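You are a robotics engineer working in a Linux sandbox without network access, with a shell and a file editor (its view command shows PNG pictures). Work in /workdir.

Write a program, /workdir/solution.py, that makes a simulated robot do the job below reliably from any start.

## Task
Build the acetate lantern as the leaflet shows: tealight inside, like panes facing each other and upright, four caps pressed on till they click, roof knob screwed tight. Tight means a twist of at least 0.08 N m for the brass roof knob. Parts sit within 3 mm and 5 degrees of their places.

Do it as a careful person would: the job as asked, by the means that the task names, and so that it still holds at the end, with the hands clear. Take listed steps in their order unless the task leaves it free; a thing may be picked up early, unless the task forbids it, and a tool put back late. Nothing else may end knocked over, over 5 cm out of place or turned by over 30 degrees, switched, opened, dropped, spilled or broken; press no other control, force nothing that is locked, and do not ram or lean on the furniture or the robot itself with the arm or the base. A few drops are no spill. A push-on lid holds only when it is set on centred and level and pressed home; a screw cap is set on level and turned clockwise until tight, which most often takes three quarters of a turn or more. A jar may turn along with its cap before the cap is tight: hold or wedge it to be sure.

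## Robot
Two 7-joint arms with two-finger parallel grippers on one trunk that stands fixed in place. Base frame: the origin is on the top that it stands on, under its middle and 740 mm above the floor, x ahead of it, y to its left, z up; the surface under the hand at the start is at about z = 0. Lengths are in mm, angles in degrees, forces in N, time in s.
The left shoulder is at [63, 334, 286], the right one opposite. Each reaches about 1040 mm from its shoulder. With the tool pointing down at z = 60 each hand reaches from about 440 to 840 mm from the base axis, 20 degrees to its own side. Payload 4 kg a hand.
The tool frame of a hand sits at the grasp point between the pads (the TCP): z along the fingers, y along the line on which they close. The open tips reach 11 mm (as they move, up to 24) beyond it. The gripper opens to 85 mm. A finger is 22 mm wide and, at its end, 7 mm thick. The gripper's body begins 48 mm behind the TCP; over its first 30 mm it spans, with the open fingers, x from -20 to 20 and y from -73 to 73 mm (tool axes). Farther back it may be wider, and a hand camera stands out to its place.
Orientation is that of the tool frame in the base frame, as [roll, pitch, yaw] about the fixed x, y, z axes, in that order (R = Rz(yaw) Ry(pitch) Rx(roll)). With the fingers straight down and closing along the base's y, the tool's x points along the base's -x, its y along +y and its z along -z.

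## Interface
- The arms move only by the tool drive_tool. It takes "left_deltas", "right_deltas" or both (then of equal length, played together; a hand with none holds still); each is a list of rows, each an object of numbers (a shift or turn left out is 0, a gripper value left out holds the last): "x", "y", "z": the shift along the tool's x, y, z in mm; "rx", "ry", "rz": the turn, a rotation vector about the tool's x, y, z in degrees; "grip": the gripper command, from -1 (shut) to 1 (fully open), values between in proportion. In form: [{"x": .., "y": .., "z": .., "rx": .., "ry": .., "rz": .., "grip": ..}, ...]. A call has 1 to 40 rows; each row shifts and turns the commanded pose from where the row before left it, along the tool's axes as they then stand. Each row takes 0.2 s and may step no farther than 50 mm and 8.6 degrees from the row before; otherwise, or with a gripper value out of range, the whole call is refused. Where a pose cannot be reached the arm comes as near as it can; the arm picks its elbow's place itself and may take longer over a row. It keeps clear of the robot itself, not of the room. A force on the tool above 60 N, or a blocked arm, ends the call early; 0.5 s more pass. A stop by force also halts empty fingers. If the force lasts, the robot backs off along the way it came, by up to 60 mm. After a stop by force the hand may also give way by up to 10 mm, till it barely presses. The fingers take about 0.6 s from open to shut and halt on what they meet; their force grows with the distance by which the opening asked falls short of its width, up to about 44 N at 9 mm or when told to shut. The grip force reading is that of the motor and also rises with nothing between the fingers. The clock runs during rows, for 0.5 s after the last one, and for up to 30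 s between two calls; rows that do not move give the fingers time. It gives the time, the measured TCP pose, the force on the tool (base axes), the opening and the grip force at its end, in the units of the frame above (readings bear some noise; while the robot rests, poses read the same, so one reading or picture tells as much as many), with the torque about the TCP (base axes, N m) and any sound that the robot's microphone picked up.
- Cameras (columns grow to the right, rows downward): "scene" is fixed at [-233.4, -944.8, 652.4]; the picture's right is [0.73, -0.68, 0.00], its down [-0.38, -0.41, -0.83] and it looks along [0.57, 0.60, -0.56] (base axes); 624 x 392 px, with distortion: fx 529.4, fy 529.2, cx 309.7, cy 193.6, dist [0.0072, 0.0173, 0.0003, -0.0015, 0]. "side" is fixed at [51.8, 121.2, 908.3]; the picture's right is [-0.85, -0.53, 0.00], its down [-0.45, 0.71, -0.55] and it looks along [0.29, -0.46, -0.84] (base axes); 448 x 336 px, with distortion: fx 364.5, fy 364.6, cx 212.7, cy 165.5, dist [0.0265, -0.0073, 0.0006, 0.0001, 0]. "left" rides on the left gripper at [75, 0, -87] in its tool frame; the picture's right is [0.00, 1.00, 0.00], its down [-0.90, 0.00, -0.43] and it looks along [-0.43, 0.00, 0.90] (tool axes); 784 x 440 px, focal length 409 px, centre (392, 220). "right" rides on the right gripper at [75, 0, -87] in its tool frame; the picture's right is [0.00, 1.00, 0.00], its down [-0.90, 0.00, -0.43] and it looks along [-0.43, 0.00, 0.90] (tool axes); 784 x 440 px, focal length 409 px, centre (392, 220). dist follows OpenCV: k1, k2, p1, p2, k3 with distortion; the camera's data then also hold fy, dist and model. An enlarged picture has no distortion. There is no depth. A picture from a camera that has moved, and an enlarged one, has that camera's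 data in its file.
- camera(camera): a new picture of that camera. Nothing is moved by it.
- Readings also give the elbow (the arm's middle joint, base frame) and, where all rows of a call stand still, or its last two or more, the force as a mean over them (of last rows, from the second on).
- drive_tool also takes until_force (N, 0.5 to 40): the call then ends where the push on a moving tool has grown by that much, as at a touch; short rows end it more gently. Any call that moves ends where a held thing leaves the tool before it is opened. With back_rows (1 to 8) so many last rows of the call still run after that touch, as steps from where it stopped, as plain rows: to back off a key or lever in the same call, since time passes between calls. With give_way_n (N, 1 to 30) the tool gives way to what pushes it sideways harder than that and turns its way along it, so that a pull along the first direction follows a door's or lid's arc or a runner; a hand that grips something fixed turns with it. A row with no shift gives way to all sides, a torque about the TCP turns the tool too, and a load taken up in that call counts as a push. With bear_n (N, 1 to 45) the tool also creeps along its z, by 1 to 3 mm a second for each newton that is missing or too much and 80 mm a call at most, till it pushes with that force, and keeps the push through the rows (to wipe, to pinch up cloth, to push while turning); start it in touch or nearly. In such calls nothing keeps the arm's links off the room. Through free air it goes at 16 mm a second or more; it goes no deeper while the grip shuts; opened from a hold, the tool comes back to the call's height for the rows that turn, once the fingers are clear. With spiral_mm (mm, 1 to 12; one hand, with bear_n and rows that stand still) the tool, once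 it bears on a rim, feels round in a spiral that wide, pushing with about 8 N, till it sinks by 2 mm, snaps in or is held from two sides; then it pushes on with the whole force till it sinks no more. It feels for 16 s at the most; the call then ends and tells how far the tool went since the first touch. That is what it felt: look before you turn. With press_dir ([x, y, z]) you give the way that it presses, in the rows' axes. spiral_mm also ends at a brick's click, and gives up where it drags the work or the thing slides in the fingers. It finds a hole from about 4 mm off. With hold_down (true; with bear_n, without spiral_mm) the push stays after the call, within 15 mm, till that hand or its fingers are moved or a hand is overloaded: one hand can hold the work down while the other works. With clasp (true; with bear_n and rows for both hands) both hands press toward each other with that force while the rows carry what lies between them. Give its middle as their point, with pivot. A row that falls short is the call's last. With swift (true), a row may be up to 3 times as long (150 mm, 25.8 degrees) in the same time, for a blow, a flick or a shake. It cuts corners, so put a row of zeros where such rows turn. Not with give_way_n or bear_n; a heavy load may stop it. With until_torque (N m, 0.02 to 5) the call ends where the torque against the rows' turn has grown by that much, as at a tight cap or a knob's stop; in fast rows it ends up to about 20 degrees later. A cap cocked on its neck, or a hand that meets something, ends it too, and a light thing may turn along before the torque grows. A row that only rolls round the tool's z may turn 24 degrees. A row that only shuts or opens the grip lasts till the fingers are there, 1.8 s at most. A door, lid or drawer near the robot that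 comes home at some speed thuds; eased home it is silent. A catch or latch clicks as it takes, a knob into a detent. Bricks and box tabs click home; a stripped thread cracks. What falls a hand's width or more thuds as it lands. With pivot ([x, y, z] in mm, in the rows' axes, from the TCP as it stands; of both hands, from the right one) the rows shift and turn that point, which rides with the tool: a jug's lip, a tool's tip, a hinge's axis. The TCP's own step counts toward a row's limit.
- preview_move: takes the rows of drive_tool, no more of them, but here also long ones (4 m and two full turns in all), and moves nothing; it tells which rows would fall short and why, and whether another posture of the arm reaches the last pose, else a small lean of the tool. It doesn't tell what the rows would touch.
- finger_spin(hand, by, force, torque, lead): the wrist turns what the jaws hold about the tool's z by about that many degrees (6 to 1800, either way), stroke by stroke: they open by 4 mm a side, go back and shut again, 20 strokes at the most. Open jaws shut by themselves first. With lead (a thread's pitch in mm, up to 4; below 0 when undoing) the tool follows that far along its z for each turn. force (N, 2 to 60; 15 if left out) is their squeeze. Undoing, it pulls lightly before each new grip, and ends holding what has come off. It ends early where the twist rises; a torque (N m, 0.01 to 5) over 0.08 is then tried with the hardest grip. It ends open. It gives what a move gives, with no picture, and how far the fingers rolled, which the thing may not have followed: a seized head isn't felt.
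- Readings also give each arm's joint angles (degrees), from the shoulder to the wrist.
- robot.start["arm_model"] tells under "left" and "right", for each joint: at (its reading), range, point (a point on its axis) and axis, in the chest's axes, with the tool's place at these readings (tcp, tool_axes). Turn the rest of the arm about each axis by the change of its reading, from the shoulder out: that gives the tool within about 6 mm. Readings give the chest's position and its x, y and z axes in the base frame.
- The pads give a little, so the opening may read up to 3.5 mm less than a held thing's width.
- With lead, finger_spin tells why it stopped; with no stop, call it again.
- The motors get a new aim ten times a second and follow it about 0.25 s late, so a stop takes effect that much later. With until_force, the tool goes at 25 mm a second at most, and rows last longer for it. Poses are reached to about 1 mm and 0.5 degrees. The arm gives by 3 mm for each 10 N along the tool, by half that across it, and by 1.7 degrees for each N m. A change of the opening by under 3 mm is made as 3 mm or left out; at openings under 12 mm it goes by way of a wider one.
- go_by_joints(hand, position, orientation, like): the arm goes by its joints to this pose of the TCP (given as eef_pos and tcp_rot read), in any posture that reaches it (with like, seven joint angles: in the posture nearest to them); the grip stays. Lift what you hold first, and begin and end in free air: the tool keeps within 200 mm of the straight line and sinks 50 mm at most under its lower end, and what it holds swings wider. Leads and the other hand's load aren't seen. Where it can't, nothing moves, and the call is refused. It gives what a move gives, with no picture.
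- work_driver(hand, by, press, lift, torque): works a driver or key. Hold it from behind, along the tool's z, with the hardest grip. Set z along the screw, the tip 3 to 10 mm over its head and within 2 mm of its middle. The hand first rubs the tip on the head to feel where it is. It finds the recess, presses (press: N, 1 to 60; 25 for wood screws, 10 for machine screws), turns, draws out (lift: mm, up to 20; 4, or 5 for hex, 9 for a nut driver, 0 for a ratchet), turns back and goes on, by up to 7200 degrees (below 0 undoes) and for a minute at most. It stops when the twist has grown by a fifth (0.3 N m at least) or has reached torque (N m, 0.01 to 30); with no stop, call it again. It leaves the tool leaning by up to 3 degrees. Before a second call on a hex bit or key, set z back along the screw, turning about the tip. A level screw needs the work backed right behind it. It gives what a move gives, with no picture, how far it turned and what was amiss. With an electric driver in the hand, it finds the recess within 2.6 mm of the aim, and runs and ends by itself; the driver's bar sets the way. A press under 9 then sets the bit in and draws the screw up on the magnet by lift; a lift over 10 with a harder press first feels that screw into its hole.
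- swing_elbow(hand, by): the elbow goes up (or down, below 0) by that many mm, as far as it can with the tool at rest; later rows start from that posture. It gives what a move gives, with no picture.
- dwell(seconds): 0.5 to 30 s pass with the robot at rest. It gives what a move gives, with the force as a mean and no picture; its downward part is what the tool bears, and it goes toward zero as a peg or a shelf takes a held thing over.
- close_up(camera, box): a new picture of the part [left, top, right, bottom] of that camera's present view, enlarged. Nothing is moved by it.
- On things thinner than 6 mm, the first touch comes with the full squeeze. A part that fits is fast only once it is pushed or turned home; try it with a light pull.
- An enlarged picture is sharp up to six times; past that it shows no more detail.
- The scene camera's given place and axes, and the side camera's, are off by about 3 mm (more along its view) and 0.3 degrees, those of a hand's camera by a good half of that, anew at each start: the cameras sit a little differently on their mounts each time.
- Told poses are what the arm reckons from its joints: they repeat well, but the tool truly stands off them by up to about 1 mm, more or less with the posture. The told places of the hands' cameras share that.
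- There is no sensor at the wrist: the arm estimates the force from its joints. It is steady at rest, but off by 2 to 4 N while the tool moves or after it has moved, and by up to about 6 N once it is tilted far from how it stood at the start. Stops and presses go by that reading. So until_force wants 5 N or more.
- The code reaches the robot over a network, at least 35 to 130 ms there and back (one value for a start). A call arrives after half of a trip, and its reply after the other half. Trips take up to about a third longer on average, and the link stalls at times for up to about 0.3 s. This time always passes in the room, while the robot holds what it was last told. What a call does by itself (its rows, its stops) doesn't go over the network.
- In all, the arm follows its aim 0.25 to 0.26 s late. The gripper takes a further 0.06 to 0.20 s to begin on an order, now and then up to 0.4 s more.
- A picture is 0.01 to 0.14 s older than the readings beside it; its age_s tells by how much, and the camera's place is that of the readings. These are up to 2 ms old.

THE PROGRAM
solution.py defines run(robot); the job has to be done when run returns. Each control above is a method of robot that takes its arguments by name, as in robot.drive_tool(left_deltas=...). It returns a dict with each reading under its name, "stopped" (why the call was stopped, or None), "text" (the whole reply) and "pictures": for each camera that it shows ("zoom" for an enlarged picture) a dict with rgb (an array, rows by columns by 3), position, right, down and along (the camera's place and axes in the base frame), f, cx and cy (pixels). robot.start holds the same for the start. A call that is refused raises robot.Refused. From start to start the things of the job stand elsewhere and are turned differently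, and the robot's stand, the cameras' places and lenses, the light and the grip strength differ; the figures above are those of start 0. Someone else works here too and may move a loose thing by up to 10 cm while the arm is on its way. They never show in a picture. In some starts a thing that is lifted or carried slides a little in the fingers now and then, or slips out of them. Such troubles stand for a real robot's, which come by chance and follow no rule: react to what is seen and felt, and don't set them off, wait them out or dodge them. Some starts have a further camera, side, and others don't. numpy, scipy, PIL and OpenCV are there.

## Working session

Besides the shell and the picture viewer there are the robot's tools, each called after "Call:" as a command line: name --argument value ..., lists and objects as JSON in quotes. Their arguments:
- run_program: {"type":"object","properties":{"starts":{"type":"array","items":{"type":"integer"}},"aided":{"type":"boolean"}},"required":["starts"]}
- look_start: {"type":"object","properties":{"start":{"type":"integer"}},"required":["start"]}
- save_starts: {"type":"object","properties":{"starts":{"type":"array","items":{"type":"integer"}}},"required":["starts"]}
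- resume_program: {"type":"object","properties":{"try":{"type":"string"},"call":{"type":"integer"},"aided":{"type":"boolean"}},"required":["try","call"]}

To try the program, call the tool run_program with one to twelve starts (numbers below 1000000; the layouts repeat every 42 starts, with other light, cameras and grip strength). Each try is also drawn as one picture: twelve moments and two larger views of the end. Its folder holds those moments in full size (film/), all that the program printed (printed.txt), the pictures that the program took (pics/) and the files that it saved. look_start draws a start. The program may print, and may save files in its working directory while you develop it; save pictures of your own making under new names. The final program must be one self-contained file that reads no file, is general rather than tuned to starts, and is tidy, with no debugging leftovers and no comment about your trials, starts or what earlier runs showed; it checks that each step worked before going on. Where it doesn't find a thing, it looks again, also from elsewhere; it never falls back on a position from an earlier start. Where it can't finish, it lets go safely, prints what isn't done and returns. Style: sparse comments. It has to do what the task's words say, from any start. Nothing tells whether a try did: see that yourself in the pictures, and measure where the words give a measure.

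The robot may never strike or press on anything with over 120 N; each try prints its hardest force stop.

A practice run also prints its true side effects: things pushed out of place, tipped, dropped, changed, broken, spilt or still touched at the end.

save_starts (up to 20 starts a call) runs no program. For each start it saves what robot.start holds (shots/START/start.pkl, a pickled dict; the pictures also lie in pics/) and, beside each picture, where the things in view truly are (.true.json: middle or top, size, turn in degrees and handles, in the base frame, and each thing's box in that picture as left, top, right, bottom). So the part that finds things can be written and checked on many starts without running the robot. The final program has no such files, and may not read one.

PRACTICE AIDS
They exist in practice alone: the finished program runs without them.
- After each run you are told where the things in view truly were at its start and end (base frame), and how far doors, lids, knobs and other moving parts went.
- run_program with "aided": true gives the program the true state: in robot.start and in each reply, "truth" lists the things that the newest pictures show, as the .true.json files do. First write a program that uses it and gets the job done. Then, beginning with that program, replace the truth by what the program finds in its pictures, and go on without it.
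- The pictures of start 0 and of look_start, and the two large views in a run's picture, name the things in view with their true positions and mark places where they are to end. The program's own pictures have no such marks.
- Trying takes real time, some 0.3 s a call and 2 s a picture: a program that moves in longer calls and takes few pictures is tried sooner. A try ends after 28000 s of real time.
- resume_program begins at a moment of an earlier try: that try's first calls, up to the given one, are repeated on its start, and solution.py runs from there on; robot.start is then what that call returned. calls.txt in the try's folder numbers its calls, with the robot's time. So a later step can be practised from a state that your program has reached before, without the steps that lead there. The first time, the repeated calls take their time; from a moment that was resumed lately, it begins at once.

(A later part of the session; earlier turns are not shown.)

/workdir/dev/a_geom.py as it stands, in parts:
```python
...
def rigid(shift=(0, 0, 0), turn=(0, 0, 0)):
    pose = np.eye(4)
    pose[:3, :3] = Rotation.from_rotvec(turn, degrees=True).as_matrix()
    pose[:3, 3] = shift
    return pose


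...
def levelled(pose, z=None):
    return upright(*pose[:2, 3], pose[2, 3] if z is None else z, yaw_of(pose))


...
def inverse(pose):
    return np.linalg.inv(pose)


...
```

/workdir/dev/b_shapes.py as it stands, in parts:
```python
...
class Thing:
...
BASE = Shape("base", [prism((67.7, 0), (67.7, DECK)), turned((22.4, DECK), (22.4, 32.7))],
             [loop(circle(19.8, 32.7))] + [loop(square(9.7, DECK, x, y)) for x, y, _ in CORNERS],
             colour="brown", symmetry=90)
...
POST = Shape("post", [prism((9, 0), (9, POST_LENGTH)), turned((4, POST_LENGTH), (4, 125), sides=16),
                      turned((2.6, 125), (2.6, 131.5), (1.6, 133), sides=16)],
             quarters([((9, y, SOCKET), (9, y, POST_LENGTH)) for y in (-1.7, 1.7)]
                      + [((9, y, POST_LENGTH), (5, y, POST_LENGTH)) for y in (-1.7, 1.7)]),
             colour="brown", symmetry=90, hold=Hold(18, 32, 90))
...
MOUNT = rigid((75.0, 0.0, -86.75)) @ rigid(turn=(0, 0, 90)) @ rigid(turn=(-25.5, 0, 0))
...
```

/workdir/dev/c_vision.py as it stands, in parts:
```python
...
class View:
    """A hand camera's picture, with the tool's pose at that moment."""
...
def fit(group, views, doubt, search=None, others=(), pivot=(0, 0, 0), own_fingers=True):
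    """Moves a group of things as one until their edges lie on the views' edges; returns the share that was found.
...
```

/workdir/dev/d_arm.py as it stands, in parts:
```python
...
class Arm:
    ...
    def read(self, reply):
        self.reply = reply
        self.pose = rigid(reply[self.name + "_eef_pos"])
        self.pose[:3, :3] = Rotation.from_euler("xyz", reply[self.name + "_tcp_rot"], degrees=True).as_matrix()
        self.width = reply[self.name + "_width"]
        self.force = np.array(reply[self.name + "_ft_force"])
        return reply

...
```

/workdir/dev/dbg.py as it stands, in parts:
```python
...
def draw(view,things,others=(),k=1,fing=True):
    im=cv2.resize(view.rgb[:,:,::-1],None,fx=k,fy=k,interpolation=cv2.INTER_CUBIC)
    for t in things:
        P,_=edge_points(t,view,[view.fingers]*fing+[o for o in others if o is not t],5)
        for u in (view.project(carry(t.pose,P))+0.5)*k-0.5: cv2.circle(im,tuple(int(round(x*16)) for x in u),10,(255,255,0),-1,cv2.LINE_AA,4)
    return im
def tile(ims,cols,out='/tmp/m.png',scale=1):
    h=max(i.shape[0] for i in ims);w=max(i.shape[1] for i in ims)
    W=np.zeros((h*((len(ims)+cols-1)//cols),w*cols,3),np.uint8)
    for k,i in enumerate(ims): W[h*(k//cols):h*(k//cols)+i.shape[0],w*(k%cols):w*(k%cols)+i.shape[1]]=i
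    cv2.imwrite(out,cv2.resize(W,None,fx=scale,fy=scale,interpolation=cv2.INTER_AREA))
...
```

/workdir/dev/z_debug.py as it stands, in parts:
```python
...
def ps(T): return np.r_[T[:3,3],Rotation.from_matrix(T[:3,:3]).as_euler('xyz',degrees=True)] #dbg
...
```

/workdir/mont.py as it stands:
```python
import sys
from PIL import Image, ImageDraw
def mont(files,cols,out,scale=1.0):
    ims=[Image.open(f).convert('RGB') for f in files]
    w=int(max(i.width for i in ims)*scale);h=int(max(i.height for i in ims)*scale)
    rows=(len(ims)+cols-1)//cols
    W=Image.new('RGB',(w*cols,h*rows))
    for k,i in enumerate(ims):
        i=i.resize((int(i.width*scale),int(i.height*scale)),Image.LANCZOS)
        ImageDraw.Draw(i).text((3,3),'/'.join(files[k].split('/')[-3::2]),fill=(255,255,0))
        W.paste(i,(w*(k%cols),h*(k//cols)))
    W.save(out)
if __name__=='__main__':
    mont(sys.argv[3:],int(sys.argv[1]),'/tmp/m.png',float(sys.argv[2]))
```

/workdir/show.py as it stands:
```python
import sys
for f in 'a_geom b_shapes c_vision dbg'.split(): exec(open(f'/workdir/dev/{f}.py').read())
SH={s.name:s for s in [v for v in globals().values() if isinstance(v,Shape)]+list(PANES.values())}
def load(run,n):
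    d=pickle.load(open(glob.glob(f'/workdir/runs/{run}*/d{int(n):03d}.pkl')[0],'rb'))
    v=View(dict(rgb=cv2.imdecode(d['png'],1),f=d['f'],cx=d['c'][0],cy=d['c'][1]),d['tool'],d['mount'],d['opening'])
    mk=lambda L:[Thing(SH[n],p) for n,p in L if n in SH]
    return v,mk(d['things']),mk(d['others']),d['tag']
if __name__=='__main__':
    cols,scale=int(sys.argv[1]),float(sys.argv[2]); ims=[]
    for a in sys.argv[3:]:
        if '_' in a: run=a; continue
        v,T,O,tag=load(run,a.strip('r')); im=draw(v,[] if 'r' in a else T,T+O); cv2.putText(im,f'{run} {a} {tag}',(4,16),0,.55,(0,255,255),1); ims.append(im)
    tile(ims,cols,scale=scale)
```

Call:
run_program --starts '[9,1]' --aided true

```text
start 9: the program crashed; ended at 76 s after 54 calls; force stops 0; side effects: lan post1 is still touched; picture: runs/014_start9/film.png
truly, at the start (base frame, mm): lantern base middle [296.0, -5.0, 17.0], turned -92.0 degrees; lantern post middle [229.0, 198.0, 72.0], turned -119.0 degrees; lantern post middle [270.0, 176.0, 72.0], turned -119.0 degrees; lantern post middle [310.0, 154.0, 72.0], turned -119.0 degrees; lantern post middle [350.0, 132.0, 72.0], turned -119.0 degrees; battery tealight middle [156.0, -7.0, 18.0], turned 170.0 degrees; green lantern pane middle [305.0, -149.0, 55.0], turned -92.0 degrees; green lantern pane middle [209.0, -145.0, 55.0], turned -92.0 degrees; red lantern pane middle [257.0, -147.0, 55.0], turned -92.0 degrees; red lantern pane middle [353.0, -151.0, 55.0], turned -92.0 degrees; lantern top frame middle [453.0, -3.0, 5.0], turned -96.0 degrees; copper lantern roof middle [437.0, 320.0, 31.0], turned 40.0 degrees; gold post cap middle [55.0, -204.0, 9.0], turned -11.0 degrees; gold post cap middle [154.0,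 -182.0, 9.0], turned -101.0 degrees; gold post cap middle [404.0, -173.0, 9.0], turned 121.0 degrees; gold post cap middle [497.0, -237.0, 9.0], turned 86.0 degrees
truly, at the end (base frame, mm): lantern base middle [296.0, -5.0, 17.0], turned -92.0 degrees; lantern post middle [229.0, 198.0, 72.0], turned -119.0 degrees; lantern post middle [299.0, 40.0, 92.0], turned 177.0 degrees; lantern post middle [310.0, 154.0, 72.0], turned -119.0 degrees; lantern post middle [350.0, 132.0, 72.0], turned -119.0 degrees; battery tealight middle [156.0, -7.0, 18.0], turned 170.0 degrees; green lantern pane middle [305.0, -149.0, 55.0], turned -92.0 degrees; green lantern pane middle [209.0, -145.0, 55.0], turned -92.0 degrees; red lantern pane middle [257.0, -147.0, 55.0], turned -92.0 degrees; red lantern pane middle [353.0, -151.0, 55.0], turned -92.0 degrees; lantern top frame middle [453.0, -3.0, 5.0], turned -96.0 degrees; copper lantern roof middle [437.0, 320.0, 31.0], turned 40.0 degrees; gold post cap middle [55.0, -204.0, 9.0], turned -11.0 degrees; gold post cap middle [154.0, -182.0, 9.0], turned -101.0 degrees; gold post cap middle [404.0, -173.0, 9.0], turned 121.0 degrees; gold post cap middle [497.0, -237.0, 9.0], turned 86.0 degrees
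Traceback (most recent call last):
  File "solution.py", line 962, in run
    R.move(raised(R.aim,-1.2)); log('press',(inverse(goal)@R.pose@R.held)[:3,3],(inverse(goal)@R.aim@R.held)[2,3],R.force,R.width)
    ~~~~~~^^^^^^^^^^^^^^^^^^^^
  File "solution.py", line 544, in move
    self.follow(between(self.aim, pose, step), opening)
    ~~~~~~~~~~~^^^^^^^^^^^^^^^^^^^^^^^^^^^^^^^^^^^^^^^^
  File "solution.py", line 541, in follow
    raise Trouble(f"the {self.name} arm stopped: {stopped}")
<run_path>.Trouble: the right arm stopped: the arm fell short

start 1: the program crashed; ended at 75 s after 55 calls; force stops 0; side effects: lan post1 is still touched; picture: runs/014_start1/film.png
truly, at the start (base frame, mm): lantern base middle [274.0, 7.0, 17.0], turned -85.0 degrees; lantern post middle [173.0, 156.0, 72.0], turned -80.0 degrees; lantern post middle [219.0, 164.0, 72.0], turned -80.0 degrees; lantern post middle [264.0, 172.0, 72.0], turned -80.0 degrees; lantern post middle [309.0, 180.0, 72.0], turned -80.0 degrees; battery tealight middle [471.0, 306.0, 18.0], turned 13.0 degrees; green lantern pane middle [353.0, -215.0, 55.0], turned -67.0 degrees; green lantern pane middle [264.0, -252.0, 55.0], turned -67.0 degrees; red lantern pane middle [309.0, -233.0, 55.0], turned -67.0 degrees; red lantern pane middle [397.0, -197.0, 55.0], turned -67.0 degrees; lantern top frame middle [443.0, -2.0, 5.0], turned -89.0 degrees; copper lantern roof middle [443.0, 200.0, 31.0], turned 118.0 degrees; gold post cap middle [506.0, -191.0, 9.0], turned 129.0 degrees; gold post cap middle [405.0, -367.0, 9.0], turned -121.0 degrees; gold post cap middle [322.0, -391.0, 9.0], turned -39.0 degrees; gold post cap middle [292.0, -107.0, 9.0], turned 132.0 degrees
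truly, at the end (base frame, mm): lantern base middle [274.0, 7.0, 17.0], turned -85.0 degrees; lantern post middle [173.0, 156.0, 72.0], turned -80.0 degrees; lantern post middle [270.0, 53.0, 92.0], turned 5.0 degrees; lantern post middle [264.0, 172.0, 72.0], turned -80.0 degrees; lantern post middle [309.0, 180.0, 72.0], turned -80.0 degrees; battery tealight middle [471.0, 306.0, 18.0], turned 13.0 degrees; green lantern pane middle [353.0, -215.0, 55.0], turned -67.0 degrees; green lantern pane middle [264.0, -252.0, 55.0], turned -67.0 degrees; red lantern pane middle [309.0, -233.0, 55.0], turned -67.0 degrees; red lantern pane middle [397.0, -197.0, 55.0], turned -67.0 degrees; lantern top frame middle [443.0, -2.0, 5.0], turned -89.0 degrees; copper lantern roof middle [443.0, 200.0, 31.0], turned 118.0 degrees; gold post cap middle [506.0, -191.0, 9.0], turned 129.0 degrees; gold post cap middle [405.0, -367.0, 9.0], turned -121.0 degrees; gold post cap middle [322.0, -391.0, 9.0], turned -39.0 degrees; gold post cap middle [292.0, -107.0, 9.0], turned 132.0 degrees
Traceback (most recent call last):
  File "solution.py", line 962, in run
    R.move(raised(R.aim,-1.2)); log('press',(inverse(goal)@R.pose@R.held)[:3,3],(inverse(goal)@R.aim@R.held)[2,3],R.force,R.width)
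    ~~~~~~^^^^^^^^^^^^^^^^^^^^
  File "solution.py", line 544, in move
    self.follow(between(self.aim, pose, step), opening)
    ~~~~~~~~~~~^^^^^^^^^^^^^^^^^^^^^^^^^^^^^^^^^^^^^^^^
  File "solution.py", line 541, in follow
    raise Trouble(f"the {self.name} arm stopped: {stopped}")
<run_path>.Trouble: the right arm stopped: the arm fell short
```

```bash
cd /workdir; cut -c1-520 runs/014_start9/log.txt; cut -c1-520 runs/014_start1/log.txt
```

```text
[]
after jump [0.21 0.08 0.41 0.13 0.20 0.19] t: 18.2
left_eef_pos: [222.9, 610.8, 410.0]
left_tcp_rot: [-180.0, -22.1, 59.9]
left_ft_force: [-0.7, -1.0, -0.1]
left_ft_torque: [0.29, -0.19, -0.01]
left_width: 85.3
left_finger_force: 0.0
left_join
dwell [0.24 0.22 0.42 0.09 0.20 0.28]
after travel [0.50 0.07 0.20 0.00 0.10 -0.10]
  1 take post 0.93 [-0.15 0.17 -1.05 -0.04 0.01 0.44]
grip 18.10 err [0.23 0.13 -0.46 -0.20 -0.30 -0.16] [-1.00 0.10 0.80]
after travel [-0.47 0.93 -0.50 -0.10 -0.20 0.06]
  2 load post 0.89 [0.13 0.24 -1.50 0.05 0.24 -0.41]
0 [0.32 -0.39 -0.10] [0.32 -0.39 0.00] [-2.30 -0.30 0.00] [56.70 25.10 -0.90 97.90 1.00 57.40 29.60]
1 [-0.21 0.30 -0.20] [0.10 0.10 -0.10] [-2.80 0.70 -1.10] [56.70 25.30 -1.00 98.20 1.00 56.80 29.50]
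2 [0.10 0.00 0.10] [0.10 0.00 0.10] [-2.20 0.80 -1.20] [56.70 25.60 -1.00 98.40 1.00 56.40 29.50]
3 [0.41 -0.28 -0.20] [0.41 -0.18 0.00] [-1.00 0.00 -0.30] [56.70 25.80 -1.00 98.70 1.10 55.80 29.50]
4 [0.01 -0.09 -0.40] [0.30 -0.09 -0.10] [-3.50 -0.80 -1.00] [56.60 26.10 -1.00 99.00 1.10 55.30 29.40]
5 [0.01 -0.19 0.10] [0.31 -0.19 0.10] [-2.00 -0.80 -0.50] [56.60 26.30 -1.00 99.20 1.10 54.90 29.40]
6 [-0.10 0.00 0.10] [0.20 0.01 0.40] [-2.00 0.40 0.60] [56.60 26.60 -1.10 99.50 1.10 54.30 29.40]
7 [-0.20 0.20 -0.60] [0.09 0.20 -0.20] [-1.40 -0.70 -0.20] [56.60 26.80 -1.10 99.80 1.20 53.80 29.30]
8 [-0.11 0.20 -0.30] [0.19 0.21 -0.30] [-0.90 -1.60 -1.00] [56.60 27.10 -1.10 100.00 1.20 53.30 29.30]
9 [0.29 0.21 0.00] [0.40 0.12 0.00] [-2.50 -0.30 0.10] [56.60 27.30 -1.10 100.20 1.20 52.90 29.30]
10 [0.59 0.13 0.50] [0.59 0.13 0.50] [-0.70 -1.30 0.20] [56.60 27.50 -1.10 100.40 1.20 52.40 29.30]
11 [0.60 0.13 -0.30] [0.60 0.13 -0.20] [-0.30 -0.80 -0.20] [56.60 27.80 -1.10 100.60 1.30 51.90 29.20]
12 [0.10 0.21 -0.70] [0.40 0.12 -0.40] [-0.70 -0.60 -1.70] [56.60 28.10 -1.20 100.90 1.30 51.40 29.20]
13 [0.40 0.12 -0.20] [0.40 0.12 -0.10] [-1.40 -1.10 0.20] [56.60 28.40 -1.20 101.10 1.30 50.90 29.20]
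True [-0.73 -1.18 0.60 -0.06 0.54 -0.47] [-0.80 -1.10 0.00] t: 72.6|left_eef_pos: [222.9, 610.8, 410.0]|left_tcp_rot: [-180.0, -22.1, 59.9]|left_ft_force: [-1.0, -1.0, 0.0]|left_ft_torque: [0.28, -0.22, -0.03]|left_width: 85.3|left_finger_force: 0.1|left_joint angles: [-56.9, -14.7, 2.3, 104.0, 0.9, 68.6, -0.8]|left_elbow: [-2.9, 244.1, 693.1]|right_eef_pos: [298.6, 40.0, 140.6]|right_tcp_rot: [179.8, 0.6, 87.6]|right_ft_force: [-0.8, -1.1, 0.0]|right_ft_torque: [-0.09, -0.04
press [-0.53 -1.19 0.50] -0.60 [-0.80 -1.30 1.70] 18.10
press [-0.63 -1.28 0.50] -1.80 [-1.20 -1.70 3.90] 18.10
press [-0.42 -1.17 0.50] -3.00 [-1.40 -2.20 5.90] 18.10
press [-0.33 -1.37 0.50] -4.20 [-2.10 -2.60 9.60] 18.10
[]
after jump [-0.23 0.37 0.12 0.17 -0.20 -0.19] t: 17.1
left_eef_pos: [222.6, 611.5, 410.0]
left_tcp_rot: [-179.9, -22.1, 59.9]
left_ft_force: [1.1, 0.3, 0.0]
left_ft_torque: [-0.2, 0.21, 0.05]
left_width: 85.2
left_finger_force: 0.1
left_joint ang
dwell [-0.15 0.37 -0.06 0.21 -0.10 -0.28]
after travel [-0.33 0.14 0.10 -0.10 0.20 0.10]
  1 take post 0.92 [-0.88 -0.20 -1.04 -0.01 0.00 -0.32]
grip 18.00 err [0.22 0.09 -0.86 0.20 -0.20 -0.22] [-0.10 -0.10 0.80]
after travel [0.55 0.69 -0.61 0.40 -0.10 0.12]
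  2 load post 0.93 [-0.14 -0.02 -1.09 0.20 0.05 0.12]
0 [-0.46 0.44 -0.61] [-0.47 0.34 -0.40] [0.00 -0.40 1.70] [35.60 29.90 -37.50 97.30 20.00 60.30 15.50]
1 [0.02 0.19 -0.50] [0.01 0.10 -0.10] [-0.50 -0.80 1.70] [35.70 30.20 -37.40 97.50 20.20 59.90 15.40]
2 [-0.09 0.11 -0.10] [-0.09 0.11 0.10] [-0.40 -0.40 1.70] [35.70 30.40 -37.30 97.80 20.40 59.40 15.20]
3 [-0.16 0.51 -0.11] [-0.06 0.51 -0.01] [-0.90 0.00 1.40] [35.90 30.60 -37.10 98.10 20.60 58.90 15.00]
4 [-0.37 0.33 -0.00] [-0.27 0.33 0.10] [-1.00 0.40 1.80] [35.90 30.80 -37.00 98.40 20.70 58.50 14.90]
5 [-0.17 0.31 -0.50] [-0.17 0.31 -0.40] [-1.40 -0.30 1.90] [36.10 31.10 -36.80 98.60 21.00 58.00 14.70]
6 [0.22 0.18 -0.00] [0.22 0.18 0.20] [-1.20 -0.80 1.40] [36.20 31.30 -36.70 98.80 21.10 57.60 14.60]
7 [-0.01 1.00 -0.01] [-0.03 0.81 0.29] [-1.00 -0.70 1.30] [36.30 31.40 -36.60 99.20 21.30 57.10 14.30]
8 [-0.20 1.12 -0.21] [-0.01 1.01 0.19] [-1.10 -0.80 1.40] [36.40 31.70 -36.40 99.40 21.50 56.60 14.20]
9 [0.25 0.58 0.09] [0.34 0.48 0.30] [-0.80 -0.70 1.60] [36.50 32.00 -36.30 99.60 21.70 56.20 14.00]
10 [-0.25 0.52 -0.11] [-0.35 0.53 -0.31] [-1.10 -0.80 0.90] [36.60 32.20 -36.10 99.90 21.90 55.70 13.90]
11 [-0.37 0.33 -0.10] [-0.27 0.33 -0.00] [-0.90 -1.00 1.10] [36.70 32.50 -35.90 100.10 22.10 55.30 13.70]
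12 [-0.49 0.14 -0.00] [-0.39 0.13 -0.00] [-0.80 -1.50 1.10] [36.80 32.70 -35.80 100.40 22.30 54.80 13.60]
13 [-0.25 0.42 -0.01] [-0.25 0.62 0.09] [-0.70 -1.20 0.40] [36.90 32.90 -35.60 100.60 22.50 54.30 13.40]
True [0.29 0.89 -0.08 0.60 0.16 0.00] [-1.50 -0.50 0.80] t: 70.7|left_eef_pos: [222.6, 611.6, 410.0]|left_tcp_rot: [-179.9, -22.1, 59.9]|left_ft_force: [1.0, 0.4, -0.4]|left_ft_torque: [-0.19, 0.19, 0.04]|left_width: 85.2|left_finger_force: 0.2|left_joint angles: [-57.2, -14.6, 2.1, 103.9, 0.9, 68.6, -0.8]|left_elbow: [-1.9, 244.1, 692.9]|right_eef_pos: [270.3, 52.7, 140.9]|right_tcp_rot: [-179.4, 0.3, 95.1]|right_ft_force: [-1.5, -0.5, 0.8]|right_ft_torque: [-0.01, -0.21,
press [0.38 0.72 -0.08] -1.28 [-2.10 0.30 2.30] 18.00
press [0.28 0.77 -0.18] -2.48 [-2.20 -0.90 5.30] 18.00
press [0.47 0.69 -0.18] -3.68 [-2.70 -0.40 7.10] 18.00
press [0.37 0.67 -0.18] -4.88 [-3.10 -1.60 11.10] 18.00
press [0.35 0.47 -0.18] -6.08 [-3.40 -1.70 13.20] 18.00
```

```bash
cd /workdir; grep -n "close_up\|camera" runs/013_start9/calls.txt | tail -n 8 | cut -d: -f2; sed -n '108,124p' runs/013_start9/calls.txt | tr '\n' ';'; ls runs/013_start9/film
```

```text
100 126.8 s close_up
103 131.0 s close_up
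112 143.3 s close_up
115 145.3 s close_up
124 153.7 s close_up
127 157.4 s close_up
136 170.6 s close_up
139 172.5 s close_up
108 137.2 s drive_tool;109 138.4 s drive_tool;110 142.2 s drive_tool;111 143.2 s dwell;112 143.3 s close_up;113 144.2 s drive_tool;114 145.2 s dwell;115 145.3 s close_up;116 146.5 s drive_tool;117 147.4 s drive_tool;118 148.2 s drive_tool;119 149.8 s drive_tool;120 150.6 s drive_tool;121 151.7 s drive_tool;122 152.7 s drive_tool;123 153.7 s dwell;124 153.7 s close_up;00_0s.png
01_20s.png
02_36s.png
03_46s.png
04_64s.png
05_75s.png
06_92s.png
07_103s.png
08_123s.png
09_137s.png
10_162s.png
11_175s.png
```

```bash
cd /workdir; cat > solution.py <<'E'
def run(robot):
    print(list(robot.start)); print(robot.start['stopped']); print(robot.start['text'][-700:])
    robot.close_up(camera='right',box=[240,90,544,330])
    robot.close_up(camera='scene',box=[230,120,370,230])
E
```

```text
(no output)
```

Call:
resume_program --try "runs/013_start9" --call 119

```text
start 9: the program ran to its end; ended at 150 s after 2 calls; force stops 0; side effects: none; picture: runs/015_start9/film.png
truly, at the start (base frame, mm): lantern base middle [296.0, -5.0, 17.0], turned -92.0 degrees; lantern post middle [229.0, 198.0, 72.0], turned -119.0 degrees; lantern post middle [270.0, 176.0, 72.0], turned -119.0 degrees; lantern post middle [310.0, 154.0, 72.0], turned -119.0 degrees; lantern post middle [350.0, 132.0, 72.0], turned -119.0 degrees; battery tealight middle [156.0, -7.0, 18.0], turned 170.0 degrees; green lantern pane middle [305.0, -149.0, 55.0], turned -92.0 degrees; green lantern pane middle [209.0, -145.0, 55.0], turned -92.0 degrees; red lantern pane middle [257.0, -147.0, 55.0], turned -92.0 degrees; red lantern pane middle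 [353.0, -151.0, 55.0], turned -92.0 degrees; lantern top frame middle [453.0, -3.0, 5.0], turned -96.0 degrees; copper lantern roof middle [437.0, 320.0, 31.0], turned 40.0 degrees; gold post cap middle [55.0, -204.0, 9.0], turned -11.0 degrees; gold post cap middle [154.0, -182.0, 9.0], turned -101.0 degrees; gold post cap middle [404.0, -173.0, 9.0], turned 121.0 degrees; gold post cap middle [497.0, -237.0, 9.0], turned 86.0 degrees
truly, at the end (base frame, mm): lantern base middle [296.0, -5.0, 17.0], turned -92.0 degrees; lantern post middle [342.0, -55.0, 80.0], turned -93.0 degrees; lantern post middle [346.0, 41.0, 80.0], turned 177.0 degrees; lantern post middle [248.0, -12.0, 35.0], turned 178.0 degrees; lantern post middle [350.0, 132.0, 72.0], turned -119.0 degrees; battery tealight middle [297.0, -5.0, 44.0], turned -172.0 degrees; green lantern pane middle [305.0, -149.0, 55.0], turned -92.0 degrees; green lantern pane middle [209.0, -145.0, 55.0], turned -92.0 degrees; red lantern pane middle [257.0, -147.0, 55.0], turned -92.0 degrees; red lantern pane middle [353.0, -151.0, 55.0], turned -92.0 degrees; lantern top frame middle [453.0, -3.0, 5.0], turned -96.0 degrees; copper lantern roof middle [437.0, 320.0, 31.0], turned 40.0 degrees; gold post cap middle [55.0, -204.0, 9.0], turned -11.0 degrees; gold post cap middle [154.0, -182.0, 9.0], turned -101.0 degrees; gold post cap middle [404.0, -173.0, 9.0], turned 121.0 degrees; gold post cap middle [497.0, -237.0, 9.0], turned 86.0 degrees
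['stopped', 'text', 't', 'left_eef_pos', 'left_tcp_rot', 'left_ft_force', 'left_ft_torque', 'left_width', 'left_finger_force', 'left_joint angles', 'left_elbow', 'right_eef_pos', 'right_tcp_rot', 'right_ft_force', 'right_ft_torque', 'right_width', 'right_finger_force', 'right_joint angles', 'right_elbow', "right joints allow a turn about the tool's z of", 'chest position', 'chest axes', 'stopped in row 6 (right hand)', 'pictures', 'arm_model']
stopped in row 6 (right hand): the held thing left the tool; the commanded pose is now the measured one
08, 0.0]
left_width: 85.3
left_finger_force: 0.1
left_joint angles: [5.6, -24.0, 38.0, 105.0, 25.6, 74.9, -30.0]
left_elbow: [-106.1, 353.0, 672.0]
right_eef_pos: [250.2, 46.7, 135.6]
right_tcp_rot: [-179.7, 0.3, 88.0]
right_ft_force: [-0.3, -1.2, 0.6]
right_ft_torque: [0.13, -0.08, 0.0]
right_width: 0.0
right_finger_force: 31.5
right_joint angles: [-87.6, -35.0, -131.5, 104.4, -31.5, 55.5, 57.7]
right_elbow: [34.0, -86.1, 627.9]
right joints allow a turn about the tool's z of: [100.0, -140.0]
chest position: [0.0, 0.0, 285.8]
chest axes: [[1.0, 0.0, 0.0], [0.0, 1.0, 0.0], [0.0, 0.0, 1.0]]
stopped in row 6 (right hand): the held thing left the tool; the commanded pose is now the measured one
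```

```bash
cd /workdir; cat > solution.py <<'E'
def run(robot):
    r=robot.start
    def p(r): print(r['t'],r['right_eef_pos'],r['right_tcp_rot'],r['right_ft_force'],r['right_width'],r['right_finger_force'],r['stopped'])
    p(r)
    for k in range(8):
        r=robot.drive_tool(right_deltas=[{'z':1.2}]); p(r)
        if k<4: robot.close_up(camera='right',box=[240,90,544,330])
E
```

```text
(no output)
```

Call:
resume_program --try "runs/013_start9" --call 118

```text
start 9: the program ran to its end; ended at 154 s after 12 calls; force stops 0; side effects: none; picture: runs/016_start9/film.png
truly, at the start (base frame, mm): lantern base middle [296.0, -5.0, 17.0], turned -92.0 degrees; lantern post middle [229.0, 198.0, 72.0], turned -119.0 degrees; lantern post middle [270.0, 176.0, 72.0], turned -119.0 degrees; lantern post middle [310.0, 154.0, 72.0], turned -119.0 degrees; lantern post middle [350.0, 132.0, 72.0], turned -119.0 degrees; battery tealight middle [156.0, -7.0, 18.0], turned 170.0 degrees; green lantern pane middle [305.0, -149.0, 55.0], turned -92.0 degrees; green lantern pane middle [209.0, -145.0, 55.0], turned -92.0 degrees; red lantern pane middle [257.0, -147.0, 55.0], turned -92.0 degrees; red lantern pane middle [353.0, -151.0, 55.0], turned -92.0 degrees; lantern top frame middle [453.0, -3.0, 5.0], turned -96.0 degrees; copper lantern roof middle [437.0, 320.0, 31.0], turned 40.0 degrees; gold post cap middle [55.0, -204.0, 9.0], turned -11.0 degrees; gold post cap middle [154.0, -182.0, 9.0], turned -101.0 degrees; gold post cap middle [404.0, -173.0, 9.0], turned 121.0 degrees; gold post cap middle [497.0, -237.0, 9.0], turned 86.0 degrees
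truly, at the end (base frame, mm): lantern base middle [296.0, -5.0, 17.0], turned -92.0 degrees; lantern post middle [342.0, -55.0, 80.0], turned -93.0 degrees; lantern post middle [346.0, 41.0, 80.0], turned 177.0 degrees; lantern post middle [248.0, -12.0, 35.0], turned 178.0 degrees; lantern post middle [350.0, 132.0, 72.0], turned -119.0 degrees; battery tealight middle [297.0, -5.0, 44.0], turned -172.0 degrees; green lantern pane middle [305.0, -149.0, 55.0], turned -92.0 degrees; green lantern pane middle [209.0, -145.0, 55.0], turned -92.0 degrees; red lantern pane middle [257.0, -147.0, 55.0], turned -92.0 degrees; red lantern pane middle [353.0, -151.0, 55.0], turned -92.0 degrees; lantern top frame middle [453.0, -3.0, 5.0], turned -96.0 degrees; copper lantern roof middle [437.0, 320.0, 31.0], turned 40.0 degrees; gold post cap middle [55.0, -204.0, 9.0], turned -11.0 degrees; gold post cap middle [154.0, -182.0, 9.0], turned -101.0 degrees; gold post cap middle [404.0, -173.0, 9.0], turned 121.0 degrees; gold post cap middle [497.0, -237.0, 9.0], turned 86.0 degrees
148.2 [250.4, 46.7, 143.9] [-179.7, 0.2, 88.0] [-1.2, 0.5, -0.2] 18.1 39.8 None
148.9 [250.2, 46.7, 142.8] [-179.7, 0.3, 88.0] [-1.2, -1.3, -2.9] 18.1 39.7 None
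149.8 [250.2, 46.7, 141.7] [-179.7, 0.3, 88.0] [-0.7, -1.0, -1.5] 18.1 39.9 None
150.6 [250.2, 47.3, 140.1] [-179.7, 0.3, 88.0] [-1.7, -2.0, -0.4] 18.1 0.5 None
151.2 [250.1, 47.2, 139.3] [-179.7, 0.2, 88.0] [-2.6, -1.0, -1.0] 0.0 32.0 stopped in row 1 (right hand): the held thing left the tool; the commanded pose is now the measured one
152.1 [250.1, 47.1, 137.9] [-179.7, 0.3, 88.0] [-1.8, -0.6, 0.0] 0.0 31.9 None
152.9 [250.1, 47.0, 137.0] [-179.7, 0.3, 88.0] [-3.0, 0.1, -0.9] 0.0 31.4 None
153.6 [250.3, 46.9, 135.7] [-179.7, 0.3, 88.0] [-3.4, -1.4, 1.1] 0.0 31.3 None
154.4 [250.2, 47.0, 134.6] [-179.7, 0.3, 88.0] [-3.2, -1.7, -0.1] 0.0 31.3 None
```

```bash
cd /workdir; python3 mont.py 4 0.6 runs/016_start9/pics/*_zoom.png
```

```text
(no output)
```

View /tmp/m.png

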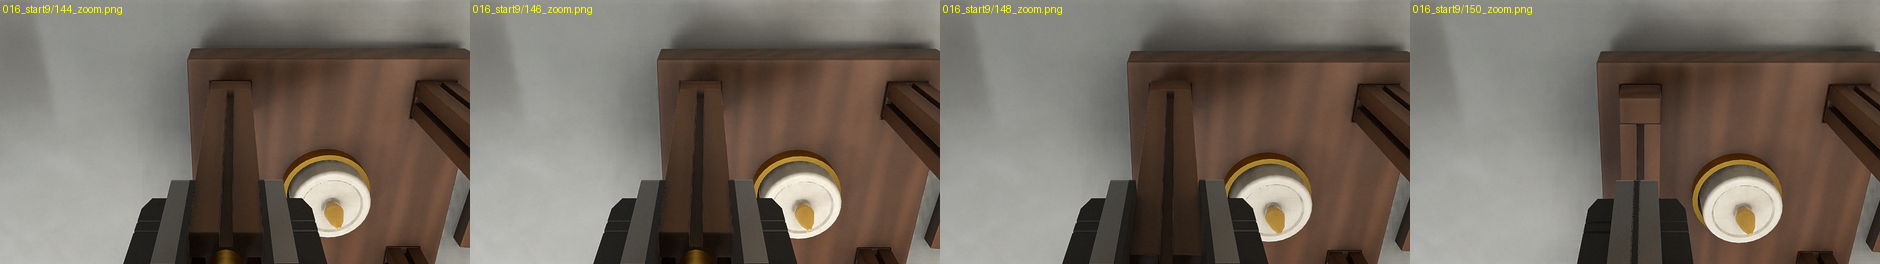

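```bash
cd /workdir; cat > solution.py <<'E'
def run(robot):
    r=robot.start
    def p(r): print(r['t'],r['right_eef_pos'],r['right_ft_force'],r['right_width'],r['right_finger_force'],r['stopped'])
    for k in range(10):
        r=robot.drive_tool(right_deltas=[{'z':-1.2}]); p(r)
E
```

```text
(no output)
```

Call:
resume_program --try "runs/013_start9" --call 118

```text
start 9: the program ran to its end; ended at 156 s after 10 calls; force stops 0; side effects: lan post2 is still touched; picture: runs/017_start9/film.png
truly, at the start (base frame, mm): lantern base middle [296.0, -5.0, 17.0], turned -92.0 degrees; lantern post middle [229.0, 198.0, 72.0], turned -119.0 degrees; lantern post middle [270.0, 176.0, 72.0], turned -119.0 degrees; lantern post middle [310.0, 154.0, 72.0], turned -119.0 degrees; lantern post middle [350.0, 132.0, 72.0], turned -119.0 degrees; battery tealight middle [156.0, -7.0, 18.0], turned 170.0 degrees; green lantern pane middle [305.0, -149.0, 55.0], turned -92.0 degrees; green lantern pane middle [209.0, -145.0, 55.0], turned -92.0 degrees; red lantern pane middle [257.0, -147.0, 55.0], turned -92.0 degrees; red lantern pane middle [353.0, -151.0, 55.0], turned -92.0 degrees; lantern top frame middle [453.0, -3.0, 5.0], turned -96.0 degrees; copper lantern roof middle [437.0, 320.0, 31.0], turned 40.0 degrees; gold post cap middle [55.0, -204.0, 9.0], turned -11.0 degrees; gold post cap middle [154.0, -182.0, 9.0], turned -101.0 degrees; gold post cap middle [404.0, -173.0, 9.0], turned 121.0 degrees; gold post cap middle [497.0, -237.0, 9.0], turned 86.0 degrees
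truly, at the end (base frame, mm): lantern base middle [296.0, -5.0, 17.0], turned -92.0 degrees; lantern post middle [342.0, -55.0, 80.0], turned -93.0 degrees; lantern post middle [346.0, 41.0, 80.0], turned 177.0 degrees; lantern post middle [250.0, 47.0, 108.0], turned 178.0 degrees; lantern post middle [350.0, 132.0, 72.0], turned -119.0 degrees; battery tealight middle [297.0, -5.0, 44.0], turned -172.0 degrees; green lantern pane middle [305.0, -149.0, 55.0], turned -92.0 degrees; green lantern pane middle [209.0, -145.0, 55.0], turned -92.0 degrees; red lantern pane middle [257.0, -147.0, 55.0], turned -92.0 degrees; red lantern pane middle [353.0, -151.0, 55.0], turned -92.0 degrees; lantern top frame middle [453.0, -3.0, 5.0], turned -96.0 degrees; copper lantern roof middle [437.0, 320.0, 31.0], turned 40.0 degrees; gold post cap middle [55.0, -204.0, 9.0], turned -11.0 degrees; gold post cap middle [154.0, -182.0, 9.0], turned -101.0 degrees; gold post cap middle [404.0, -173.0, 9.0], turned 121.0 degrees; gold post cap middle [497.0, -237.0, 9.0], turned 86.0 degrees
148.9 [250.3, 46.7, 145.1] [-1.3, -1.5, -3.4] 18.1 39.7 None
149.7 [250.3, 46.9, 145.9] [-1.8, -1.8, -3.4] 18.1 39.9 None
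150.4 [250.4, 46.9, 147.9] [-2.5, -1.7, -1.8] 18.1 39.4 None
151.2 [250.4, 47.1, 148.9] [-2.5, -1.1, -3.2] 18.1 39.8 None
152.1 [250.5, 46.9, 149.7] [-1.7, -0.9, -2.5] 18.1 39.9 None
152.8 [250.6, 47.3, 150.8] [-1.4, -1.0, -2.0] 18.1 39.6 None
153.6 [250.4, 46.9, 152.6] [-2.9, -0.3, -0.5] 18.1 40.2 None
154.3 [250.6, 47.0, 153.7] [-2.0, -0.8, -1.1] 18.1 39.6 None
155.1 [250.5, 47.0, 154.5] [-1.3, -0.6, 0.1] 18.1 40.1 None
155.8 [250.4, 47.0, 155.8] [-2.4, -1.0, -1.4] 18.1 40.0 None
```

```bash
cd /workdir; cat > solution.py <<'E'
def run(robot):
    r=robot.start
    def p(r): print(r['t'],r['right_eef_pos'],r['right_tcp_rot'],r['right_ft_force'],r['right_width'],r['right_finger_force'],r['stopped'])
    r=robot.drive_tool(right_deltas=[{'x':-0.7}]); p(r)
    for k in range(8):
        r=robot.drive_tool(right_deltas=[{'z':1.2}]); p(r)
E
```

```text
(no output)
```

Call:
resume_program --try "runs/013_start9" --call 118

```text
start 9: the program ran to its end; ended at 155 s after 9 calls; force stops 0; side effects: lan post2 is still touched; picture: runs/018_start9/film.png
truly, at the start (base frame, mm): lantern base middle [296.0, -5.0, 17.0], turned -92.0 degrees; lantern post middle [229.0, 198.0, 72.0], turned -119.0 degrees; lantern post middle [270.0, 176.0, 72.0], turned -119.0 degrees; lantern post middle [310.0, 154.0, 72.0], turned -119.0 degrees; lantern post middle [350.0, 132.0, 72.0], turned -119.0 degrees; battery tealight middle [156.0, -7.0, 18.0], turned 170.0 degrees; green lantern pane middle [305.0, -149.0, 55.0], turned -92.0 degrees; green lantern pane middle [209.0, -145.0, 55.0], turned -92.0 degrees; red lantern pane middle [257.0, -147.0, 55.0], turned -92.0 degrees; red lantern pane middle [353.0, -151.0, 55.0], turned -92.0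 degrees; lantern top frame middle [453.0, -3.0, 5.0], turned -96.0 degrees; copper lantern roof middle [437.0, 320.0, 31.0], turned 40.0 degrees; gold post cap middle [55.0, -204.0, 9.0], turned -11.0 degrees; gold post cap middle [154.0, -182.0, 9.0], turned -101.0 degrees; gold post cap middle [404.0, -173.0, 9.0], turned 121.0 degrees; gold post cap middle [497.0, -237.0, 9.0], turned 86.0 degrees
truly, at the end (base frame, mm): lantern base middle [296.0, -5.0, 17.0], turned -92.0 degrees; lantern post middle [342.0, -55.0, 80.0], turned -93.0 degrees; lantern post middle [346.0, 41.0, 80.0], turned 177.0 degrees; lantern post middle [250.0, 47.0, 92.0], turned 178.0 degrees; lantern post middle [350.0, 132.0, 72.0], turned -119.0 degrees; battery tealight middle [297.0, -5.0, 44.0], turned -172.0 degrees; green lantern pane middle [305.0, -149.0, 55.0], turned -92.0 degrees; green lantern pane middle [209.0, -145.0, 55.0], turned -92.0 degrees; red lantern pane middle [257.0, -147.0, 55.0], turned -92.0 degrees; red lantern pane middle [353.0, -151.0, 55.0], turned -92.0 degrees; lantern top frame middle [453.0, -3.0, 5.0], turned -96.0 degrees; copper lantern roof middle [437.0, 320.0, 31.0], turned 40.0 degrees; gold post cap middle [55.0, -204.0, 9.0], turned -11.0 degrees; gold post cap middle [154.0, -182.0, 9.0], turned -101.0 degrees; gold post cap middle [404.0, -173.0, 9.0], turned 121.0 degrees; gold post cap middle [497.0, -237.0, 9.0], turned 86.0 degrees
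148.9 [250.4, 46.6, 143.9] [-179.7, 0.2, 88.0] [-1.2, 0.2, -0.3] 18.1 39.8 None
149.7 [250.2, 46.6, 142.6] [-179.7, 0.3, 88.0] [-0.6, -0.6, -0.7] 18.1 39.8 None
150.4 [250.2, 46.6, 141.5] [-179.7, 0.3, 88.0] [-1.3, -0.8, 0.2] 18.1 39.8 None
151.2 [250.2, 46.6, 140.4] [-179.7, 0.3, 88.0] [-1.8, -0.7, -1.6] 18.1 39.8 None
152.1 [250.2, 46.7, 139.7] [-179.7, 0.2, 88.0] [-1.2, -1.0, -0.2] 18.1 39.8 None
152.8 [250.3, 46.8, 139.7] [-179.7, 0.2, 88.0] [-1.3, -1.2, 1.7] 18.1 39.5 None
153.6 [250.4, 46.9, 139.6] [-179.6, 0.2, 88.0] [-1.8, -1.9, 6.1] 18.1 39.6 None
154.3 [250.2, 46.9, 139.6] [-179.8, 0.2, 88.0] [-1.5, -2.3, 8.0] 18.1 40.0 None
155.1 [250.6, 47.1, 139.6] [-179.6, 0.2, 88.0] [-2.1, -3.1, 11.8] 18.1 40.1 None
```

```bash
cd /workdir; cat > solution.py <<'E'
def run(robot):
    def p(r): print(r['t'],r['right_eef_pos'],r['right_ft_force'],r['right_width'],r['right_finger_force'],r['stopped'])
    r=robot.drive_tool(right_deltas=[{'z':-6}]); Y=[]
    for k in range(14):
        for s in(1,-1):
            r=robot.drive_tool(right_deltas=[{'z':1.4*s}]*6); Y.append(r['right_eef_pos'][1])
            if r['stopped']: print('free',k,s); p(r); return
    print('free strokes ok',Y); r=robot.drive_tool(right_deltas=[{'z':6,'x':0.5}])
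    for k in range(14):
        r=robot.drive_tool(right_deltas=[{'z':1.4}]*6,until_force=7); Y.append(r['right_eef_pos'][1]); print(r['right_eef_pos'],end=' ')
        if r['right_width']<10: print('touch',k); p(r); return
        r=robot.drive_tool(right_deltas=[{'z':-3.5}])
    print('touches ok'); p(r)
E
```

```text
(no output)
```

Call:
resume_program --try "runs/013_start9" --call 118

```text
start 9: the program ran to its end; ended at 233 s after 58 calls; force stops 0; side effects: lan post2 is still touched; picture: runs/019_start9/film.png
truly, at the start (base frame, mm): lantern base middle [296.0, -5.0, 17.0], turned -92.0 degrees; lantern post middle [229.0, 198.0, 72.0], turned -119.0 degrees; lantern post middle [270.0, 176.0, 72.0], turned -119.0 degrees; lantern post middle [310.0, 154.0, 72.0], turned -119.0 degrees; lantern post middle [350.0, 132.0, 72.0], turned -119.0 degrees; battery tealight middle [156.0, -7.0, 18.0], turned 170.0 degrees; green lantern pane middle [305.0, -149.0, 55.0], turned -92.0 degrees; green lantern pane middle [209.0, -145.0, 55.0], turned -92.0 degrees; red lantern pane middle [257.0, -147.0, 55.0], turned -92.0 degrees; red lantern pane middle [353.0, -151.0, 55.0], turned -92.0 degrees; lantern top frame middle [453.0, -3.0, 5.0], turned -96.0 degrees; copper lantern roof middle [437.0, 320.0, 31.0], turned 40.0 degrees; gold post cap middle [55.0, -204.0, 9.0], turned -11.0 degrees; gold post cap middle [154.0, -182.0, 9.0], turned -101.0 degrees; gold post cap middle [404.0, -173.0, 9.0], turned 121.0 degrees; gold post cap middle [497.0, -237.0, 9.0], turned 86.0 degrees
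truly, at the end (base frame, mm): lantern base middle [296.0, -5.0, 17.0], turned -92.0 degrees; lantern post middle [342.0, -55.0, 80.0], turned -93.0 degrees; lantern post middle [346.0, 41.0, 80.0], turned 177.0 degrees; lantern post middle [250.0, 48.0, 96.0], turned 178.0 degrees; lantern post middle [350.0, 132.0, 72.0], turned -119.0 degrees; battery tealight middle [297.0, -5.0, 44.0], turned -172.0 degrees; green lantern pane middle [305.0, -149.0, 55.0], turned -92.0 degrees; green lantern pane middle [209.0, -145.0, 55.0], turned -92.0 degrees; red lantern pane middle [257.0, -147.0, 55.0], turned -92.0 degrees; red lantern pane middle [353.0, -151.0, 55.0], turned -92.0 degrees; lantern top frame middle [453.0, -3.0, 5.0], turned -96.0 degrees; copper lantern roof middle [437.0, 320.0, 31.0], turned 40.0 degrees; gold post cap middle [55.0, -204.0, 9.0], turned -11.0 degrees; gold post cap middle [154.0, -182.0, 9.0], turned -101.0 degrees; gold post cap middle [404.0, -173.0, 9.0], turned 121.0 degrees; gold post cap middle [497.0, -237.0, 9.0], turned 86.0 degrees
free strokes ok [46.9, 47.1, 47.2, 47.1, 46.8, 47.0, 47.0, 47.0, 46.5, 47.6, 47.2, 47.0, 47.1, 46.9, 46.8, 47.4, 47.2, 47.3, 46.9, 47.1, 47.0, 46.8, 47.0, 47.4, 47.1, 47.0, 46.6, 47.7]
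[249.9, 47.4, 139.7] [249.9, 47.5, 139.6] [250.1, 47.5, 139.8] [250.1, 47.8, 139.6] [250.3, 47.7, 139.7] [250.1, 47.9, 139.4] [250.0, 47.7, 139.6] [250.1, 47.5, 139.8] [250.1, 47.9, 139.6] [250.0, 47.7, 139.8] [250.0, 47.8, 139.8] [250.2, 47.7, 139.7] [250.1, 47.8, 139.9] [250.2, 48.0, 139.7] touches ok
233.1 [250.2, 47.6, 143.4] [0.5, -1.1, -2.8] 18.1 39.4 None
```

```bash
cd /workdir; cat > solution.py <<'E'
def run(robot):
    def p(r): print(r['t'],r['right_eef_pos'],r['right_ft_force'],r['right_width'],r['right_finger_force'],r['stopped'])
    robot.dwell(seconds=12)
    for k in range(6):
        r=robot.drive_tool(right_deltas=[{'z':1.2}]); p(r)
E
```

```text
(no output)
```

Call:
resume_program --try "runs/013_start9" --call 118

```text
start 9: the program ran to its end; ended at 165 s after 7 calls; force stops 0; side effects: lan post2 is still touched; picture: runs/020_start9/film.png
truly, at the start (base frame, mm): lantern base middle [296.0, -5.0, 17.0], turned -92.0 degrees; lantern post middle [229.0, 198.0, 72.0], turned -119.0 degrees; lantern post middle [270.0, 176.0, 72.0], turned -119.0 degrees; lantern post middle [310.0, 154.0, 72.0], turned -119.0 degrees; lantern post middle [350.0, 132.0, 72.0], turned -119.0 degrees; battery tealight middle [156.0, -7.0, 18.0], turned 170.0 degrees; green lantern pane middle [305.0, -149.0, 55.0], turned -92.0 degrees; green lantern pane middle [209.0, -145.0, 55.0], turned -92.0 degrees; red lantern pane middle [257.0, -147.0, 55.0], turned -92.0 degrees; red lantern pane middle [353.0, -151.0, 55.0], turned -92.0 degrees; lantern top frame middle [453.0, -3.0, 5.0], turned -96.0 degrees; copper lantern roof middle [437.0, 320.0, 31.0], turned 40.0 degrees; gold post cap middle [55.0, -204.0, 9.0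], turned -11.0 degrees; gold post cap middle [154.0, -182.0, 9.0], turned -101.0 degrees; gold post cap middle [404.0, -173.0, 9.0], turned 121.0 degrees; gold post cap middle [497.0, -237.0, 9.0], turned 86.0 degrees
truly, at the end (base frame, mm): lantern base middle [296.0, -5.0, 17.0], turned -92.0 degrees; lantern post middle [342.0, -55.0, 80.0], turned -93.0 degrees; lantern post middle [346.0, 41.0, 80.0], turned 177.0 degrees; lantern post middle [250.0, 48.0, 92.0], turned 178.0 degrees; lantern post middle [350.0, 132.0, 72.0], turned -119.0 degrees; battery tealight middle [297.0, -5.0, 44.0], turned -172.0 degrees; green lantern pane middle [305.0, -149.0, 55.0], turned -92.0 degrees; green lantern pane middle [209.0, -145.0, 55.0], turned -92.0 degrees; red lantern pane middle [257.0, -147.0, 55.0], turned -92.0 degrees; red lantern pane middle [353.0, -151.0, 55.0], turned -92.0 degrees; lantern top frame middle [453.0, -3.0, 5.0], turned -96.0 degrees; copper lantern roof middle [437.0, 320.0, 31.0], turned 40.0 degrees; gold post cap middle [55.0, -204.0, 9.0], turned -11.0 degrees; gold post cap middle [154.0, -182.0, 9.0], turned -101.0 degrees; gold post cap middle [404.0, -173.0, 9.0], turned 121.0 degrees; gold post cap middle [497.0, -237.0, 9.0], turned 86.0 degrees
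161.5 [250.4, 46.8, 142.7] [-2.5, 0.1, -0.2] 18.1 39.9 None
162.2 [250.4, 46.7, 141.8] [-1.0, 0.4, 1.4] 18.1 39.4 None
163.0 [250.2, 47.4, 140.3] [-1.1, -0.7, -1.4] 18.1 39.9 None
163.7 [250.4, 47.5, 139.9] [-1.8, -0.1, 1.2] 18.1 39.9 None
164.5 [250.4, 47.6, 139.9] [-1.8, -0.4, 2.4] 18.1 40.2 None
165.2 [250.6, 47.6, 139.8] [-2.2, -1.0, 6.7] 18.1 40.0 None
```

```bash
cd /workdir; cat > dev/t10.py <<'E'
exec(open('show.py').read().split("if __name__")[0])
v17,G,O,_=load('013_start9',17); v18,P,_,_=load('013_start9',18); mount=inverse(v18.tool)@v18.camera
held=inverse(v18.tool)@P[0].pose; B=G[0]
print('base',ps(B.pose),'mount',ps(inverse(MOUNT)@mount))
ims=[]
def rel(b,p): 
    q=inverse(b.pose)@p.pose; return ps(q)
for n,pos,rot in((144,[250.2,46.7,142.8],[-179.7,.3,88]),(146,[250.2,46.7,141.7],[-179.7,.3,88])):
    f=f'runs/016_start9/pics/{n}_zoom.png'; p=json.load(open(f.replace('.png','.json'))); p['rgb']=cv2.imread(f)[:,:,::-1].copy()
    T=rigid(pos); T[:3,:3]=Rotation.from_euler('xyz',rot,degrees=True).as_matrix(); v=View(p,T,mount,18)
    b=Thing(BASE,levelled(B.pose)); t=Thing(POST,T@held); print('before',rel(b,t))
    s=fit([b],[v],(2,2,.01,.01,.01,.5),{0:3,1:3},[t]+G[1:]); print(' base',s,ps(b.pose)); s=fit([t],[v],(1,1,.01,.01,.01,.1)); print(' post',s,ps(inverse(T@held)@t.pose),'rel',rel(b,t))
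    ims.append(draw(v,[b,t],[b,t]+G[1:]))
for v in(v17,v18):
    b=Thing(BASE,levelled(B.pose)); t=Thing(POST,v.tool@held); s=fit([b],[v],(2,2,.01,.01,.01,.5),{0:3,1:3},[t]+G[1:]); print(' base',s,ps(b.pose),ps(v.tool))
v=load('013_start9',19)[0]; b=Thing(BASE,levelled(B.pose)); s=fit([b],[v],(2,2,.01,.01,.01,.5),{0:3,1:3},G[1:]); print(' base',s,ps(b.pose),ps(v.tool))
tile([cv2.resize(i[60:260,250:550],None,fx=3,fy=3) for i in ims],2)
E
python3 dev/t10.py
```

```text
base [296.07  -4.04   1.    -0.21   0.16 -92.15] mount [2.02 1.34 3.23 0.03 0.05 0.08]
before [ -48.42  -47.98   26.94    0.08    0.21 -179.7 ]
 base 0.7982456140350878 [295.86  -4.46   1.     0.     0.   -91.97]
 post 0.9285714285714286 [-0.05  0.04 -0.    0.    0.    0.  ] rel [ -48.95  -47.68   26.94    0.08    0.21 -179.88]
before [ -48.42  -47.98   25.84    0.08    0.21 -179.7 ]
 base 0.8100890207715133 [295.87  -4.56   1.     0.    -0.   -92.  ]
 post 0.9327731092436975 [-0.04  0.04 -0.    0.    0.    0.  ] rel [ -49.03  -47.72   25.85    0.08    0.21 -179.85]
 base 0.7923250564334086 [295.91  -4.39   1.     0.    -0.   -91.96] [ 211.4   46.6  164.3 -179.7    0.2   88. ]
 base 0.9895287958115183 [295.66  -4.08   1.    -0.     0.   -91.9 ] [ 250.4   45.8  164.2 -179.7    0.2   88. ]
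 base 0.8823529411764706 [296.04  -4.84   1.    -0.    -0.   -91.92] [ 249.8   46.7  205.5 -179.7    0.3   88. ]
```

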